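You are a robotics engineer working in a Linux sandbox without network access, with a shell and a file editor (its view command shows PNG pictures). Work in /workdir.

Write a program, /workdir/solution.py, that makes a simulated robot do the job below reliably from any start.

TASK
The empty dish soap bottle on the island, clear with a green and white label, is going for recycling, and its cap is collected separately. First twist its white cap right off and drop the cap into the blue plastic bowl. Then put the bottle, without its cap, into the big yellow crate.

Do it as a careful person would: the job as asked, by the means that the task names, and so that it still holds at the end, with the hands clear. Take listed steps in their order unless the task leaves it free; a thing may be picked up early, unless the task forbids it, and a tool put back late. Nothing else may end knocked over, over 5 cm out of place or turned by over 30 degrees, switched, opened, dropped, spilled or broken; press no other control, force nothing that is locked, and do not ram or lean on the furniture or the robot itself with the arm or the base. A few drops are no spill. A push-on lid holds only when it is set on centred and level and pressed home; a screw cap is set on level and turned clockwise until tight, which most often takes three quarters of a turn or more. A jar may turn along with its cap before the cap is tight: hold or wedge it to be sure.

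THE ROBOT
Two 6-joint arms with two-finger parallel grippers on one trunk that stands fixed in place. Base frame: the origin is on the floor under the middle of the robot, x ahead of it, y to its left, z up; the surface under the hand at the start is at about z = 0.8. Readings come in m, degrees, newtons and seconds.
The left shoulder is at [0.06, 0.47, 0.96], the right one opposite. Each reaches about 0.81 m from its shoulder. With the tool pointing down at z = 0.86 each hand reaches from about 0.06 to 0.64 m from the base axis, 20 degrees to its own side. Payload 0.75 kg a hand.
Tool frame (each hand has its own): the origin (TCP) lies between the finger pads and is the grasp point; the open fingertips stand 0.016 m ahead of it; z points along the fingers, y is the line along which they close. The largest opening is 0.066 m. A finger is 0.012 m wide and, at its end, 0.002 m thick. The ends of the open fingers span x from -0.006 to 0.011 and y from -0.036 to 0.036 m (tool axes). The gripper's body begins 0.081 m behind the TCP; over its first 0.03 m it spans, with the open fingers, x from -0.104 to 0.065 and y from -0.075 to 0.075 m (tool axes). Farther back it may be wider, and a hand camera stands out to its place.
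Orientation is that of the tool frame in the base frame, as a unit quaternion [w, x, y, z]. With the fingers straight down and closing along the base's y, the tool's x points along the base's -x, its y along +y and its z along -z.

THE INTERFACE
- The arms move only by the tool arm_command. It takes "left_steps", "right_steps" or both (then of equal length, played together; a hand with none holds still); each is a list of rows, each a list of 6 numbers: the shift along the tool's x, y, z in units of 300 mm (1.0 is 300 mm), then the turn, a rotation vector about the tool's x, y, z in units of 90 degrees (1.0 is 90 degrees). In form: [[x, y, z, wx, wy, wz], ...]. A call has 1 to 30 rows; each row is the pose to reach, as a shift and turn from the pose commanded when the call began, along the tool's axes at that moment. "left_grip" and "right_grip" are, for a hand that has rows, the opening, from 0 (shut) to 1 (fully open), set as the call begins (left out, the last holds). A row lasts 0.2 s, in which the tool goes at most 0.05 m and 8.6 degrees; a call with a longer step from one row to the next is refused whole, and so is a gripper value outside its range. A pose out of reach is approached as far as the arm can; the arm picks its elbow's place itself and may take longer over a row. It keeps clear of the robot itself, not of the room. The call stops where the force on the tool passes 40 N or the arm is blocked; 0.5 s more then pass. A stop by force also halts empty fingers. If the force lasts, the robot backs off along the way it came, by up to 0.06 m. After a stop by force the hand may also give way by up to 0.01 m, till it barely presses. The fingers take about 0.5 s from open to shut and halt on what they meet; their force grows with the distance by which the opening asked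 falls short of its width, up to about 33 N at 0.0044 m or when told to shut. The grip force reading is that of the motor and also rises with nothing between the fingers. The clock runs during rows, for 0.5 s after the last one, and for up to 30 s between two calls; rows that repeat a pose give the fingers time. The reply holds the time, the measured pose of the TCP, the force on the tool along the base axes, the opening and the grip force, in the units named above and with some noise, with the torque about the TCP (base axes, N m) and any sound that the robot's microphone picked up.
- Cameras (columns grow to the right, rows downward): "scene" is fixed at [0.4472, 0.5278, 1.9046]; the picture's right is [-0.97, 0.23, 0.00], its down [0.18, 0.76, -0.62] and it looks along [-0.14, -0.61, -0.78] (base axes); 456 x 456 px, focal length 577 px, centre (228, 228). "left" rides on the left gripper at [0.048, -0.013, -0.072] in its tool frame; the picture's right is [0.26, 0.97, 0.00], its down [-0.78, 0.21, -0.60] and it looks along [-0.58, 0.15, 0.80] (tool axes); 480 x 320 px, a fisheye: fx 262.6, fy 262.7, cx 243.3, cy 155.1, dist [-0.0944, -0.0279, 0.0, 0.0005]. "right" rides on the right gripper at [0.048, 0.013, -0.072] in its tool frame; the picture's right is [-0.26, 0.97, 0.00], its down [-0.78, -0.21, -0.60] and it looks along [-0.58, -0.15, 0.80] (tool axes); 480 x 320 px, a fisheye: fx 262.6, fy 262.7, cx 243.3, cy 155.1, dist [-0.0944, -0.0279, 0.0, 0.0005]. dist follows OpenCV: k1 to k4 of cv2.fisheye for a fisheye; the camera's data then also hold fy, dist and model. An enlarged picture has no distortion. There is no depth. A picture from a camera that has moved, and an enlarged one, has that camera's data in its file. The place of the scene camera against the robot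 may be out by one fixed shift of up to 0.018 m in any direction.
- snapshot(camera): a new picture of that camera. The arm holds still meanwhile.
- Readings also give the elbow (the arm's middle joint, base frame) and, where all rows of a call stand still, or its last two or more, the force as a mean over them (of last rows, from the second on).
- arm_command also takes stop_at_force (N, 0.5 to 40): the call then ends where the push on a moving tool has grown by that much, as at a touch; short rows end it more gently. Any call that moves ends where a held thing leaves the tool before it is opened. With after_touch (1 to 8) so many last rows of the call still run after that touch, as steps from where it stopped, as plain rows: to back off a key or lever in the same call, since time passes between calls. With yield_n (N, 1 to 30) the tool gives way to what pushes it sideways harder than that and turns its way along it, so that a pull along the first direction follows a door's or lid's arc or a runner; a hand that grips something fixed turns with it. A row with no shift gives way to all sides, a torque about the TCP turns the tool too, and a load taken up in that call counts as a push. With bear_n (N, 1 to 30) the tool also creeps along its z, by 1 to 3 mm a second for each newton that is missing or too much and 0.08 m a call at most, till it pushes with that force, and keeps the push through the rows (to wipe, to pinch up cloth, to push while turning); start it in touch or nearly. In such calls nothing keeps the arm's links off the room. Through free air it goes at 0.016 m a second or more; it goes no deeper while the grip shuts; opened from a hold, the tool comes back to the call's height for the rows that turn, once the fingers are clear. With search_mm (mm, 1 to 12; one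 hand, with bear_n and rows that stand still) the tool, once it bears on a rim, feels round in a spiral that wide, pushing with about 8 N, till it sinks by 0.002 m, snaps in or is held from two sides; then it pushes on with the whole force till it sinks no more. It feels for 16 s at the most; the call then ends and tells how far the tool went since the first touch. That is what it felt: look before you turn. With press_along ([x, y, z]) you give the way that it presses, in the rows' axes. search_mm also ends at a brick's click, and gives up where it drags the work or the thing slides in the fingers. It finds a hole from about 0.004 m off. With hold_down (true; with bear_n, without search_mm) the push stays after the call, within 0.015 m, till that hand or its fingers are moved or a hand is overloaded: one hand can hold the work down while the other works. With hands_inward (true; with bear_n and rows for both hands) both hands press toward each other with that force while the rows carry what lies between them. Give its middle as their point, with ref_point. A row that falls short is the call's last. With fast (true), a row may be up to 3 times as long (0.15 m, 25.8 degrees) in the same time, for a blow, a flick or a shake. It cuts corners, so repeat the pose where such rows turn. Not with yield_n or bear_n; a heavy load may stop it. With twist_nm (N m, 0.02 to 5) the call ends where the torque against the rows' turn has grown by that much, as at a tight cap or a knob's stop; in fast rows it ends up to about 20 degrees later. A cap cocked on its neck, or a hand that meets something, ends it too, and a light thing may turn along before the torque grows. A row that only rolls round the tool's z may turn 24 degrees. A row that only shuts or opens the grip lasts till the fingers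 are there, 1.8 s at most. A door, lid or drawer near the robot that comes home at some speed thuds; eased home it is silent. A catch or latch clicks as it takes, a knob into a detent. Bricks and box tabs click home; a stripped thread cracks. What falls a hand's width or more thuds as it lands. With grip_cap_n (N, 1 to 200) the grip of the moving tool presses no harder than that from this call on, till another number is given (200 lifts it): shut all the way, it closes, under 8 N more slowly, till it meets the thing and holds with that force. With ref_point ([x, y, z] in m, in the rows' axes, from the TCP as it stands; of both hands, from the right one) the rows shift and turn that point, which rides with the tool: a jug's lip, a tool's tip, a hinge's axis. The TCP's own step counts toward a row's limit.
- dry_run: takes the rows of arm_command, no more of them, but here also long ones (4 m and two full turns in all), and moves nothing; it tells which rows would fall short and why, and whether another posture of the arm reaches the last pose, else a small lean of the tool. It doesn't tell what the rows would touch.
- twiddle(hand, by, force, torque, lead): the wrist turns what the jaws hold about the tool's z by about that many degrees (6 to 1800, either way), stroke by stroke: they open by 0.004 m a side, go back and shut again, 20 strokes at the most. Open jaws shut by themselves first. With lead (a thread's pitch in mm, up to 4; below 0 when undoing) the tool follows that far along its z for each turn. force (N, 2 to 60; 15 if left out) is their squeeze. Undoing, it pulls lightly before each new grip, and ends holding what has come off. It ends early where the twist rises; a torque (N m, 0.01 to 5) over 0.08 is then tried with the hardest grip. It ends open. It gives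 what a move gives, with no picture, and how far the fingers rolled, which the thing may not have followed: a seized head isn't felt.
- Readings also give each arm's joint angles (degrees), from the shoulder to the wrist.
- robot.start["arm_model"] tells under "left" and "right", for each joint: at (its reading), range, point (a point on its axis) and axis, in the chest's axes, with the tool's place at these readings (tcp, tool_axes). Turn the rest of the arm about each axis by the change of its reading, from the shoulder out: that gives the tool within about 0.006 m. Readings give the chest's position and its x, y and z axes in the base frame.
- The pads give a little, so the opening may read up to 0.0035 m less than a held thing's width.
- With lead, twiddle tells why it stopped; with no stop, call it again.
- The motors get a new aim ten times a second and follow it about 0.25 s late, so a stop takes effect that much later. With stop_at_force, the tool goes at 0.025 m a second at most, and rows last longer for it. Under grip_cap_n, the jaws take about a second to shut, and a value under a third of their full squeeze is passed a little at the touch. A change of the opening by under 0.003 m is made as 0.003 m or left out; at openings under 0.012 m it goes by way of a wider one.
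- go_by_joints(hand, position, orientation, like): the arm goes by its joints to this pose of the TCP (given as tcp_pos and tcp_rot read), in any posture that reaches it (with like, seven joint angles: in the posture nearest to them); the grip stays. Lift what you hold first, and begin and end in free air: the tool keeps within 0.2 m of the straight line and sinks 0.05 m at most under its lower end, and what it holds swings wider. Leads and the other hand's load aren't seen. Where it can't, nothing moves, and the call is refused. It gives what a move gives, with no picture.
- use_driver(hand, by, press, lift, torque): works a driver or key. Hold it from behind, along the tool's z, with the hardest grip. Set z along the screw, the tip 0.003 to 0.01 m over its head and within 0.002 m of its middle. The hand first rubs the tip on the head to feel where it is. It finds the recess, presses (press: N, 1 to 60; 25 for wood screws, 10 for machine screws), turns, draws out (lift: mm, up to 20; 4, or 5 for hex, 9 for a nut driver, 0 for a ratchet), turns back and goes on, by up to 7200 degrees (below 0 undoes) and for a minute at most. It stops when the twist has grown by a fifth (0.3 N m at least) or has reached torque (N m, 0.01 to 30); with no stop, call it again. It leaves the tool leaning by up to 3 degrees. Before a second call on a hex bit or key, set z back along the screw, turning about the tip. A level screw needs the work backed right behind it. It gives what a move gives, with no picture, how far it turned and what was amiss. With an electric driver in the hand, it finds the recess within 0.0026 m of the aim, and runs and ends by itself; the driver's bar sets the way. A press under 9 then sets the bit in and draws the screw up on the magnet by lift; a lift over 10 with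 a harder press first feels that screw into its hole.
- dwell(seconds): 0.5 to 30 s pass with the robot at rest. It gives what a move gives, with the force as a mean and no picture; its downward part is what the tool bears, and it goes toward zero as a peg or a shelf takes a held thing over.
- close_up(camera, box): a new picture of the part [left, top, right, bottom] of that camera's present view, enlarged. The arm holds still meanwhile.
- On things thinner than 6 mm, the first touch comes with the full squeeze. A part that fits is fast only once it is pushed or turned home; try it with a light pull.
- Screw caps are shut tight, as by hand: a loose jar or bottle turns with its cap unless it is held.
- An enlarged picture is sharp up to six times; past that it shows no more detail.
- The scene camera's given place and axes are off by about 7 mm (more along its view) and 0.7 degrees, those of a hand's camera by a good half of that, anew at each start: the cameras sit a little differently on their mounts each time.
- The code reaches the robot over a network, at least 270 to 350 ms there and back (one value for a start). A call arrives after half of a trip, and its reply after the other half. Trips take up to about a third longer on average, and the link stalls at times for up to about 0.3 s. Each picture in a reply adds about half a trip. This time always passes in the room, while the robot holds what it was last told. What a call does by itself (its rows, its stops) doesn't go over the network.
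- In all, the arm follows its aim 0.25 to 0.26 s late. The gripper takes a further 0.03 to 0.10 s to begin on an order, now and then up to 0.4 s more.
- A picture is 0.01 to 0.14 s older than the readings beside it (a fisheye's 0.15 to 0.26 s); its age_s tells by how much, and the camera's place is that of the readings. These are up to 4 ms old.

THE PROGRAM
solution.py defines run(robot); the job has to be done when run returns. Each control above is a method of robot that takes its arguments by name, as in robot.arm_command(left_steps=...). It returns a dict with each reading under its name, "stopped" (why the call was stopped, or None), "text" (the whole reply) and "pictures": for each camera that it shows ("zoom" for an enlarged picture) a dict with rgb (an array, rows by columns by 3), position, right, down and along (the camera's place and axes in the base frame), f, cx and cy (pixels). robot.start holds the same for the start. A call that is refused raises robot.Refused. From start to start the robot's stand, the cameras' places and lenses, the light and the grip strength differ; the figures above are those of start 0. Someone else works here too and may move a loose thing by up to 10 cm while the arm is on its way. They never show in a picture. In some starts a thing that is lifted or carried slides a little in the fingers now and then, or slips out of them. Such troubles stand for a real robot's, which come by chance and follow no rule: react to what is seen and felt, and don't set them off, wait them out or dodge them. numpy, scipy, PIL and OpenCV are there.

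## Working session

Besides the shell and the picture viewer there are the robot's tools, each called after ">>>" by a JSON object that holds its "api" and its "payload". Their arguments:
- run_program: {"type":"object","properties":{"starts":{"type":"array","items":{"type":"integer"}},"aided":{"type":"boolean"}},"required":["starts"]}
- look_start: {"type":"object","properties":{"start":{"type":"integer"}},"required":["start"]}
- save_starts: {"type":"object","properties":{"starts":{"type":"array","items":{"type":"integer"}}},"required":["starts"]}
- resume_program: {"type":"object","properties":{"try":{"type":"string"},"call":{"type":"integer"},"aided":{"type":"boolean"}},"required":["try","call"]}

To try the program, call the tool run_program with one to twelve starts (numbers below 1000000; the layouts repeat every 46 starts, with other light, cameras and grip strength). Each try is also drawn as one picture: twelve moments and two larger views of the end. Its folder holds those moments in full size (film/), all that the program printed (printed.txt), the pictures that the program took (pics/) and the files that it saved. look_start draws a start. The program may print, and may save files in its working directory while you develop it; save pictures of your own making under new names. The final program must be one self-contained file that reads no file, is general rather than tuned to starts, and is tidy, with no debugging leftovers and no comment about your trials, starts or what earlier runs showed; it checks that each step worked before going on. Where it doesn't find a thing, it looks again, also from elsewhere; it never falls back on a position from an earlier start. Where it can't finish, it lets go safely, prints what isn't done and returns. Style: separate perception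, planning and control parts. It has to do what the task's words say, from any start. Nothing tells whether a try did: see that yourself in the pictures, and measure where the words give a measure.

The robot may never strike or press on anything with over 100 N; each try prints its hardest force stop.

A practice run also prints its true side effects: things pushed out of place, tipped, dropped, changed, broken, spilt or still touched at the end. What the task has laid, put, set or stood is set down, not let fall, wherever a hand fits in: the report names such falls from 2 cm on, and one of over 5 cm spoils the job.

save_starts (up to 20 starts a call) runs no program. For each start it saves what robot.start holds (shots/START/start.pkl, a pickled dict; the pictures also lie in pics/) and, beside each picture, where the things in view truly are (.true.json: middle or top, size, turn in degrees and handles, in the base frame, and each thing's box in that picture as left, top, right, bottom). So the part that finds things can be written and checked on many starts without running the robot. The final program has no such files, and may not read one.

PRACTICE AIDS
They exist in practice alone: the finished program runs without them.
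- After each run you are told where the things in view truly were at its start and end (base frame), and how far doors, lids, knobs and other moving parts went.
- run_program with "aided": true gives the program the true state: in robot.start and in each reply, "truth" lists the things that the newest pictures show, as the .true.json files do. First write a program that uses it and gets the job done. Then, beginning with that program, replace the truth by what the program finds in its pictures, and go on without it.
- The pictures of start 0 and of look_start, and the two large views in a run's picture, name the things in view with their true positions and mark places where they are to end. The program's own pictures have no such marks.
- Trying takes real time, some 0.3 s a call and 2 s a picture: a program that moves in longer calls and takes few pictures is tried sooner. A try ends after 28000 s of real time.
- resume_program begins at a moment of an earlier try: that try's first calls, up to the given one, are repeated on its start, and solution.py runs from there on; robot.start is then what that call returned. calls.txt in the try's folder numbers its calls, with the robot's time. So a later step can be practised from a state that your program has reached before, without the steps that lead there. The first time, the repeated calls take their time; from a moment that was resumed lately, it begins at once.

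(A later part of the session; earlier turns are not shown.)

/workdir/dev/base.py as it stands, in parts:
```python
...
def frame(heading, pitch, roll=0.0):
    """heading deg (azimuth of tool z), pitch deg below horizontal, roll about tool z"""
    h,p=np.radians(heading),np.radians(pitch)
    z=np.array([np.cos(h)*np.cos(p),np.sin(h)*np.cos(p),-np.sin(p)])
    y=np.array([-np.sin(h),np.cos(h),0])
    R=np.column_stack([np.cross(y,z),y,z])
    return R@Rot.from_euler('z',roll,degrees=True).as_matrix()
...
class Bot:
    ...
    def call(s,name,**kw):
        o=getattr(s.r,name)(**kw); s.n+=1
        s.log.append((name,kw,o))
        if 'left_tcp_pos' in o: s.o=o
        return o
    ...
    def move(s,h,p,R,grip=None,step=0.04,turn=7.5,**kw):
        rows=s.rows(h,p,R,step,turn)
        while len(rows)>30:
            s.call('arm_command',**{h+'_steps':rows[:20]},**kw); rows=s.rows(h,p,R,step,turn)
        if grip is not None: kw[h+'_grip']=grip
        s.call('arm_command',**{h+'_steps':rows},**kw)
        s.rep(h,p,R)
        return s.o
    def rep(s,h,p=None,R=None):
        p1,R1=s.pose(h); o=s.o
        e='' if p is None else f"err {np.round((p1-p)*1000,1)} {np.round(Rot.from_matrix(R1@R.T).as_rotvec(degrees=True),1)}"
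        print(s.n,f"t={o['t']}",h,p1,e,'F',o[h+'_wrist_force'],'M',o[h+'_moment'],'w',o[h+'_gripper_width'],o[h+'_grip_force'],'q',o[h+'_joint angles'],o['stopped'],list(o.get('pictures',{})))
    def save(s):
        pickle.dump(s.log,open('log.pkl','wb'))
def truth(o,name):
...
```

```bash
cd /workdir && ls runs/005_start6 runs/005_start6/pics runs/005_start6/film; cat runs/005_start6/calls.txt | cut -c1-150; cat > dev/mont.py <<'E'
import sys,glob
from PIL import Image
out=sys.argv[1]; cols=int(sys.argv[2]); fs=sys.argv[3:]
ims=[Image.open(f).convert('RGB') for f in fs]
w=max(i.width for i in ims); h=max(i.height for i in ims)
W=Image.new('RGB',(w*cols,h*((len(ims)+cols-1)//cols)))
for k,i in enumerate(ims): W.paste(i,((k%cols)*w,(k//cols)*h))
W.save(out); print(W.size)
E
python3 dev/mont.py pics/a.png 4 $(ls runs/005_start6/pics/*.png | grep -v 000_)
```

```text
runs/005_start6:
calls.txt
film
film.png
log.pkl
pics
printed.txt
solution.py

runs/005_start6/film:
00_0s.png
01_0s.png
02_6s.png
03_6s.png
04_6s.png
05_13s.png
06_13s.png
07_17s.png
08_17s.png
09_17s.png
10_18s.png
11_18s.png

runs/005_start6/pics:
000_left.json
000_left.png
000_right.json
000_right.png
000_scene.json
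000_scene.png
001_zoom.json
001_zoom.png
003_left.json
003_left.png
006_left.json
006_left.png
009_left.json
009_left.png
010_zoom.json
010_zoom.png
013_right.json
013_right.png
016_right.json
016_right.png
017_left.json
017_left.png
018_scene.json
018_scene.png
019_zoom.json
019_zoom.png
1 0.2 s close_up
2 3.5 s arm_command
3 3.9 s snapshot
4 6.3 s arm_command
5 6.6 s snapshot
6 8.1 s arm_command
7 9.2 s arm_command
8 9.6 s snapshot
9 10.1 s close_up
10 12.8 s arm_command
11 13.1 s snapshot
12 14.6 s arm_command
13 15.7 s arm_command
14 16.0 s snapshot
15 16.7 s snapshot
16 17.2 s snapshot
17 17.9 s close_up
(1920, 1440)
```

View /workdir/pics/a.png

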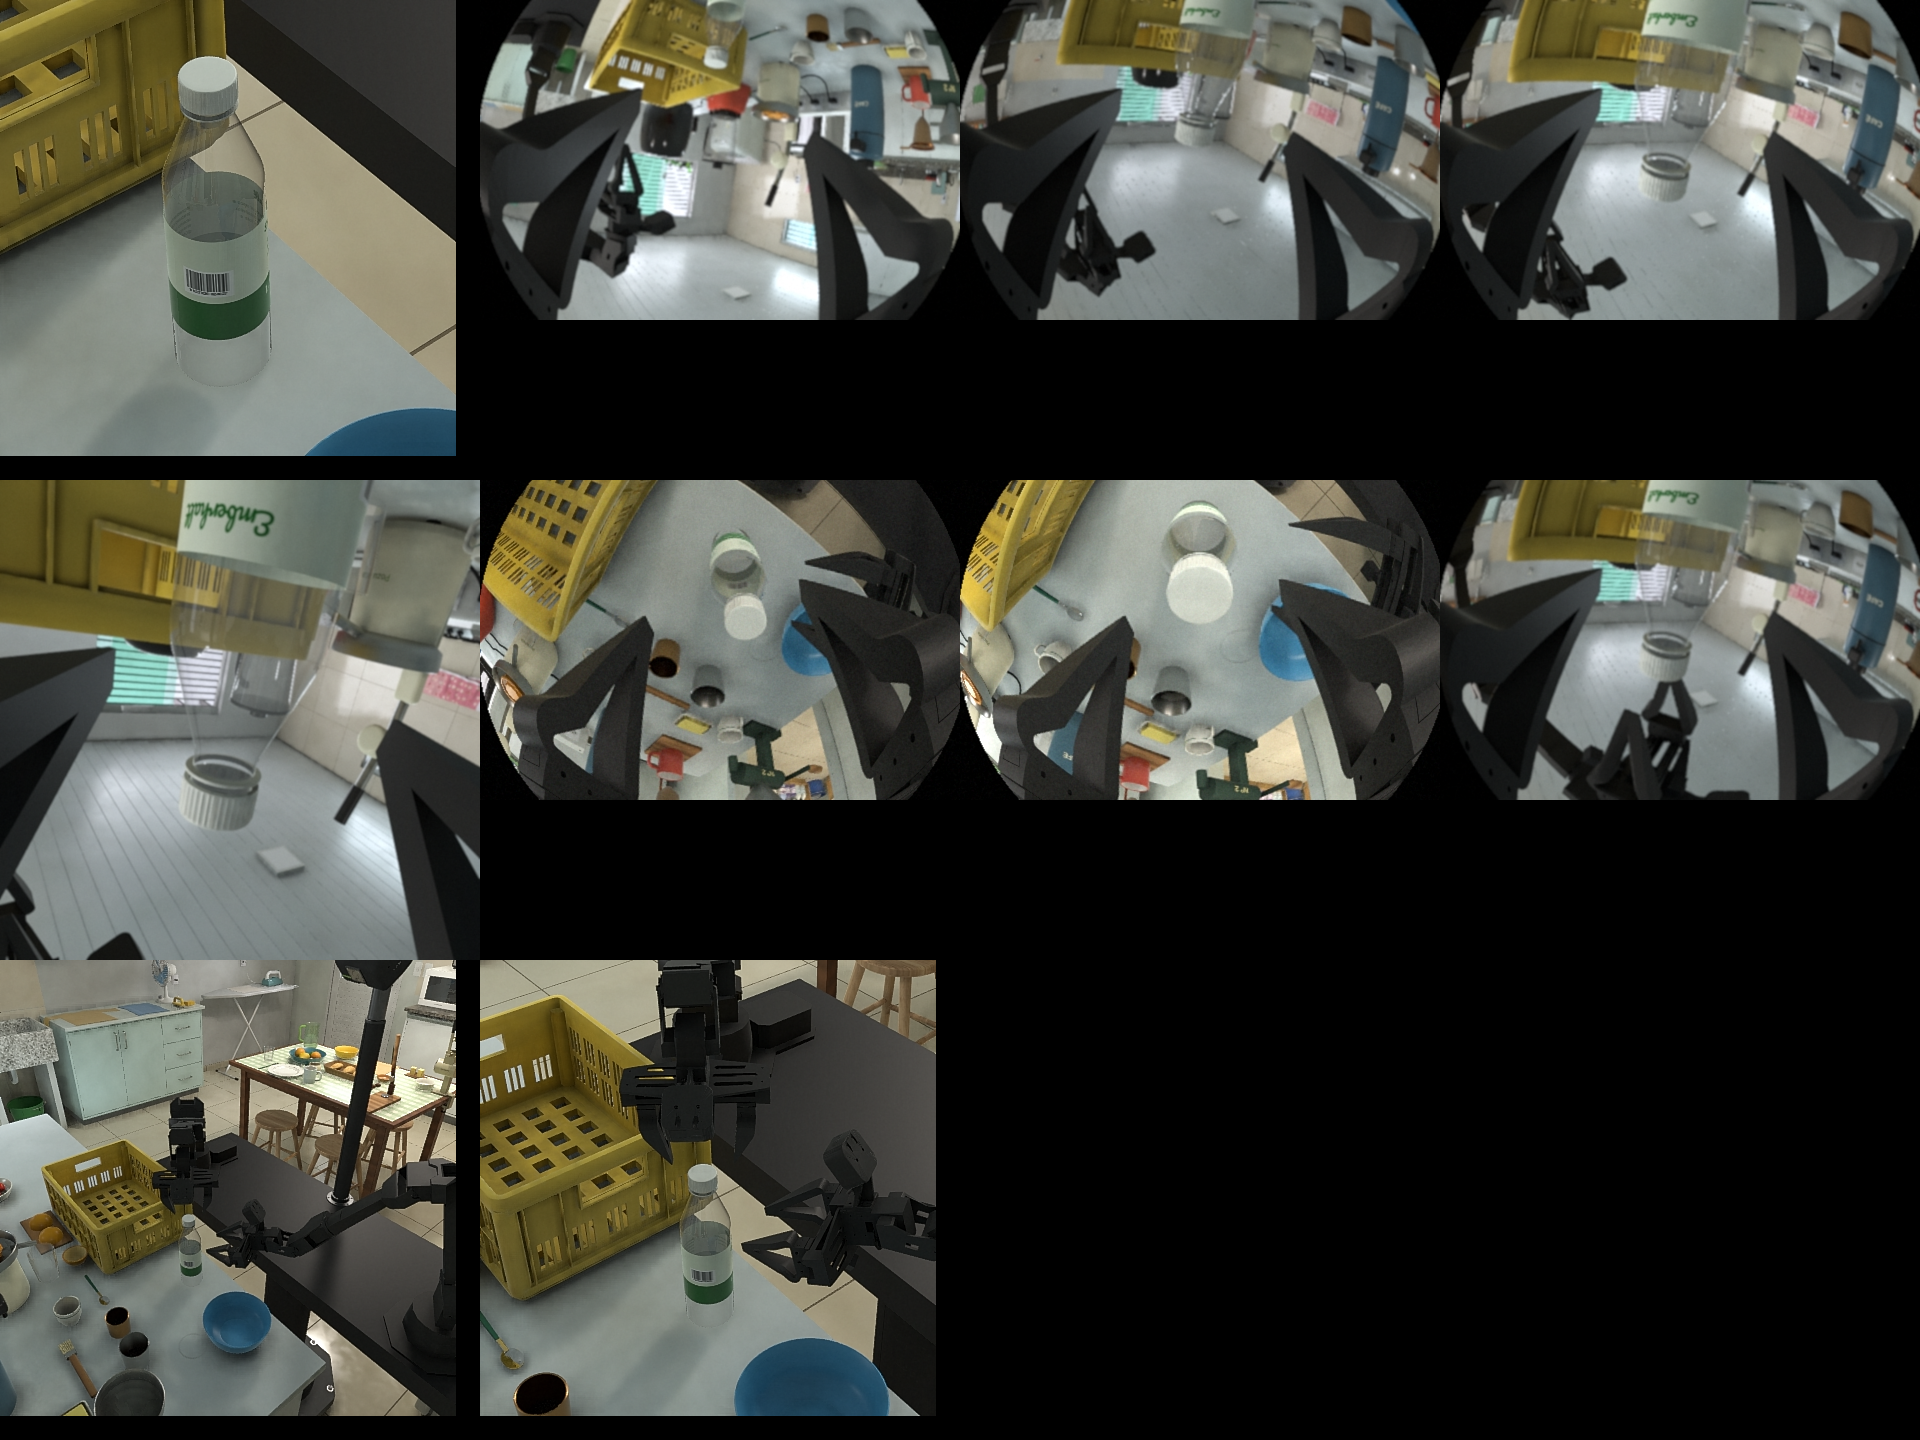

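```bash
cd /workdir && cat > dev/cam.py <<'E'
import numpy as np, cv2
class Cam:
    def __init__(s,p):
        s.p=np.array(p['position'],float); R=np.column_stack([p['right'],p['down'],p['along']])
        u,_,vt=np.linalg.svd(R); s.R=u@vt
        s.f=np.array([p['f'],p.get('fy',p['f'])]); s.c=np.array([p['cx'],p['cy']]); s.k=np.array(p['dist']) if p.get('model')=='fisheye' else None
        s.rgb=p.get('rgb')
    def proj(s,P):
        d=(np.asarray(P,float)-s.p)@s.R
        if s.k is None: return d[...,:2]/d[...,2:]*s.f+s.c
        r=np.hypot(d[...,0],d[...,1])+1e-12; th=np.arctan2(r,d[...,2]); t2=th*th
        td=th*(1+t2*(s.k[0]+t2*(s.k[1]+t2*(s.k[2]+t2*s.k[3]))))
        return d[...,:2]*(td/r)[...,None]*s.f+s.c
    def ray(s,uv):
        m=(np.asarray(uv,float)-s.c)/s.f
        if s.k is None: d=np.concatenate([m,np.ones(m.shape[:-1]+(1,))],-1)
        else:
            td=np.hypot(m[...,0],m[...,1])+1e-12; T=np.linspace(0,1.32,400); t2=T*T
            th=np.interp(td,T*(1+t2*(s.k[0]+t2*(s.k[1]+t2*(s.k[2]+t2*s.k[3])))),T)
            d=np.concatenate([m*(np.sin(th)/td)[...,None],np.cos(th)[...,None]],-1)
        d=d@s.R.T
        return d/np.linalg.norm(d,axis=-1,keepdims=True)
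def circle(c,r,n=90):
    a=np.linspace(0,2*np.pi,n); return np.array(c)+r*np.c_[np.cos(a),np.sin(a),0*a]
def draw(img,uv,S,col=(255,0,0),closed=False):
    cv2.polylines(img,[np.round((uv*S)*16).astype(np.int32)],closed,col,1,cv2.LINE_AA,4)
E
cat > /tmp/t.py <<'E'
import sys; sys.path.insert(0,'/workdir/dev')
from cam import *
import pickle
from PIL import Image
L=pickle.load(open('/workdir/runs/005_start6/log.pkl','rb'))
ims=[]
for i in (0,8,10,13):
    p=list(L[i][2]['pictures'].values())[0]; c=Cam(p); S=2
    im=cv2.resize(p['rgb'],None,fx=S,fy=S,interpolation=cv2.INTER_CUBIC)
    for z,r in ((0.8,0.029),(0.836,0.029),(0.86,0.029),(0.908,0.029),(1.0,0.016),(1.016,0.016)):
        draw(im,c.proj(circle([0.37,-0.05,z],r)),S)
    Image.fromarray(im).save(f'/tmp/o{i}.png')
E
python3 /tmp/t.py; python3 dev/mont.py pics/a.png 2 /tmp/o0.png /tmp/o8.png /tmp/o10.png /tmp/o13.png
```

```text
(1920, 1920)
```

View /workdir/pics/a.png

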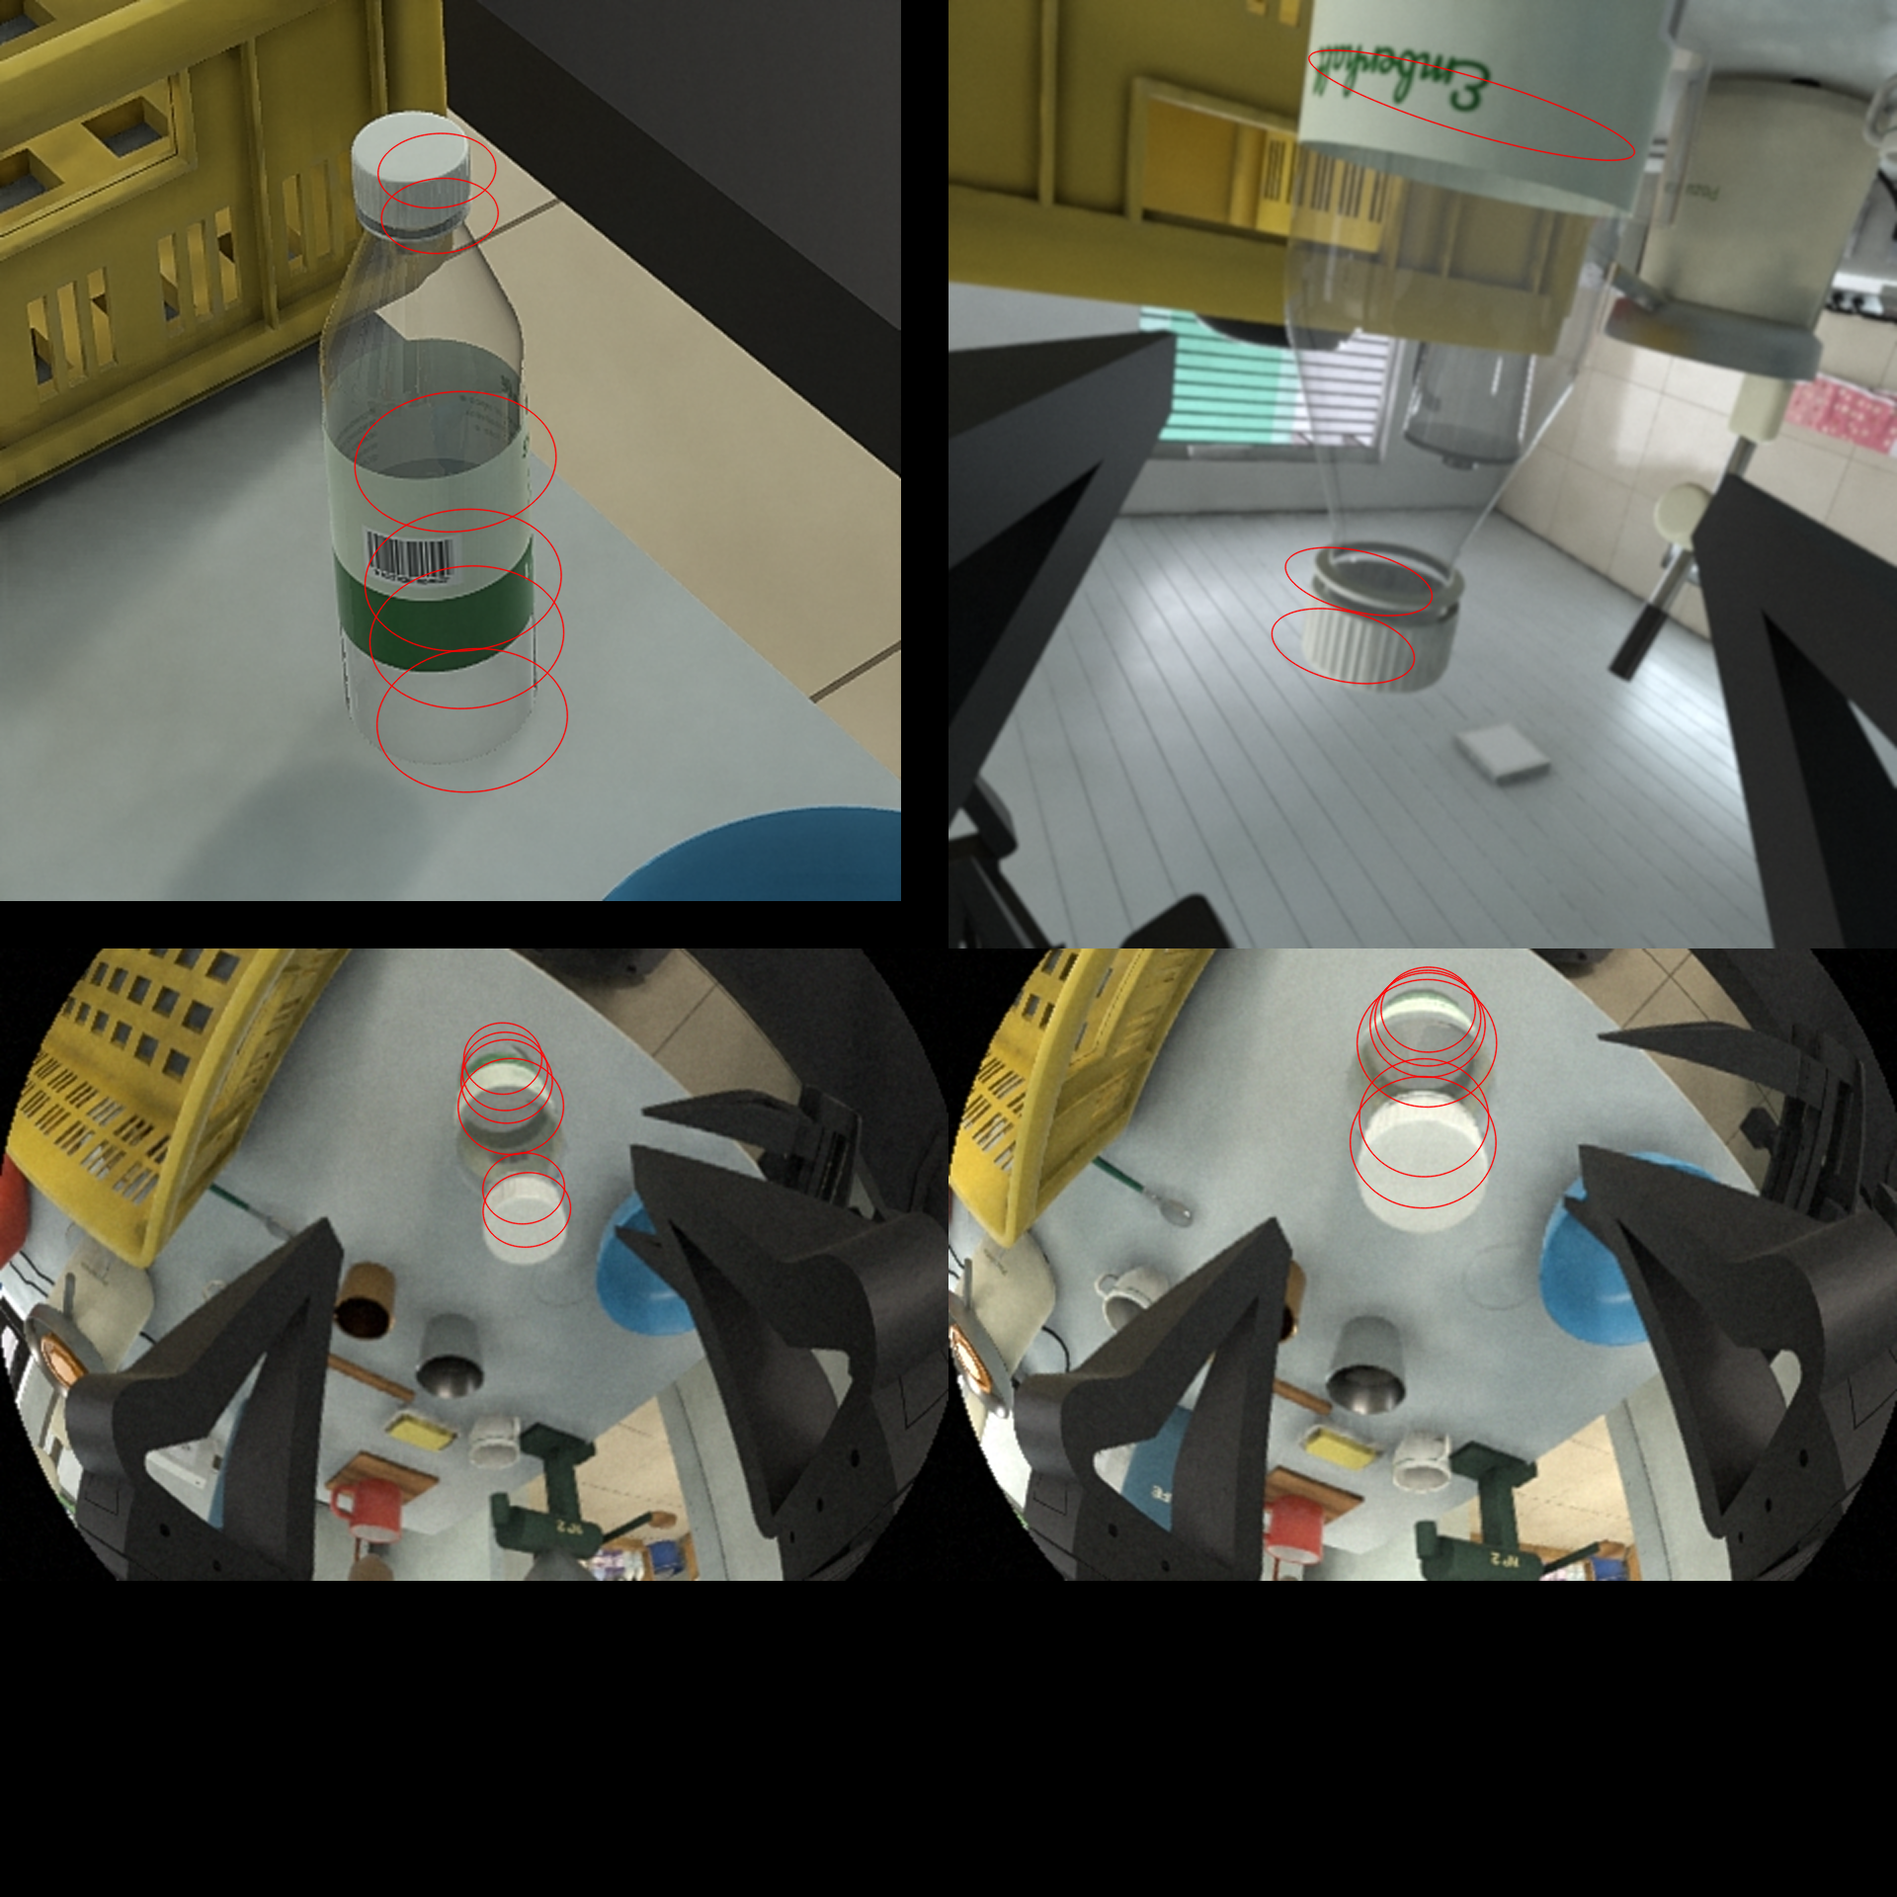

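```bash
cd /workdir && cat > dev/e2.py <<'E'
def box(pic,P,m):
    d=np.array(P)-pic['position']; z=d@pic['along']
    u=pic['cx']+pic['f']*(d@pic['right'])/z; v=pic['cy']+pic['f']*(d@pic['down'])/z; r=pic['f']*m/z
    return [int(max(0,u-r)),int(max(0,v-r)),int(min(456,u+r)),int(min(456,v+r))]
def run(robot):
    b=Bot(robot)
    B=np.array(truth(robot.start,'dish soap bottle')['centre']); B[2]=0
    sc=robot.start['pictures']['scene']
    b.call('close_up',camera='scene',box=box(sc,B+[0,0,0.91],0.13))
    b.call('close_up',camera='scene',box=box(sc,B+[0.02,0.21,0.83],0.11))
    hd=np.degrees(np.arctan2(B[1]-0.47,B[0]-0.06))
    R=frame(hd,10)
    b.move('left',B+[0,0,1.15]-0.2*frame(hd,0)[:,2],frame(hd,85))
    b.call('snapshot',camera='left')
    for g in (0.5,0.0,1.0):
        b.call('arm_command',left_steps=[[0]*6],left_grip=g); b.rep('left')
        b.call('snapshot',camera='left')
    b.move('left',B+[0,0,1.10]-0.2*frame(hd,0)[:,2],frame(hd,45))
    b.move('left',B+[0,0,0.93]-0.14*R[:,2],R)
    b.call('snapshot',camera='left')
    b.move('left',B+[0,0,0.92]-0.10*R[:,2],R)
    b.call('snapshot',camera='left')
    b.move('left',B+[0,0,0.915]-0.065*R[:,2],R)
    b.call('snapshot',camera='left')
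    hr=np.degrees(np.arctan2(B[1]+0.47,B[0]-0.06))
    b.move('right',B+[-0.03,-0.04,1.10],frame(hr,90))
    b.call('snapshot',camera='right')
    for g in (0.5,0.0,1.0):
        b.call('arm_command',right_steps=[[0]*6],right_grip=g); b.rep('right')
        b.call('snapshot',camera='right')
    b.move('right',B+[0,0,1.05],frame(hr,90))
    b.call('snapshot',camera='right')
    b.call('close_up',camera='right',box=[150,0,330,180])
    print(b.log[-1][2]['truth'][:3])
    b.save()
E
cat dev/base.py dev/e2.py > solution.py
```

```text
(no output)
```

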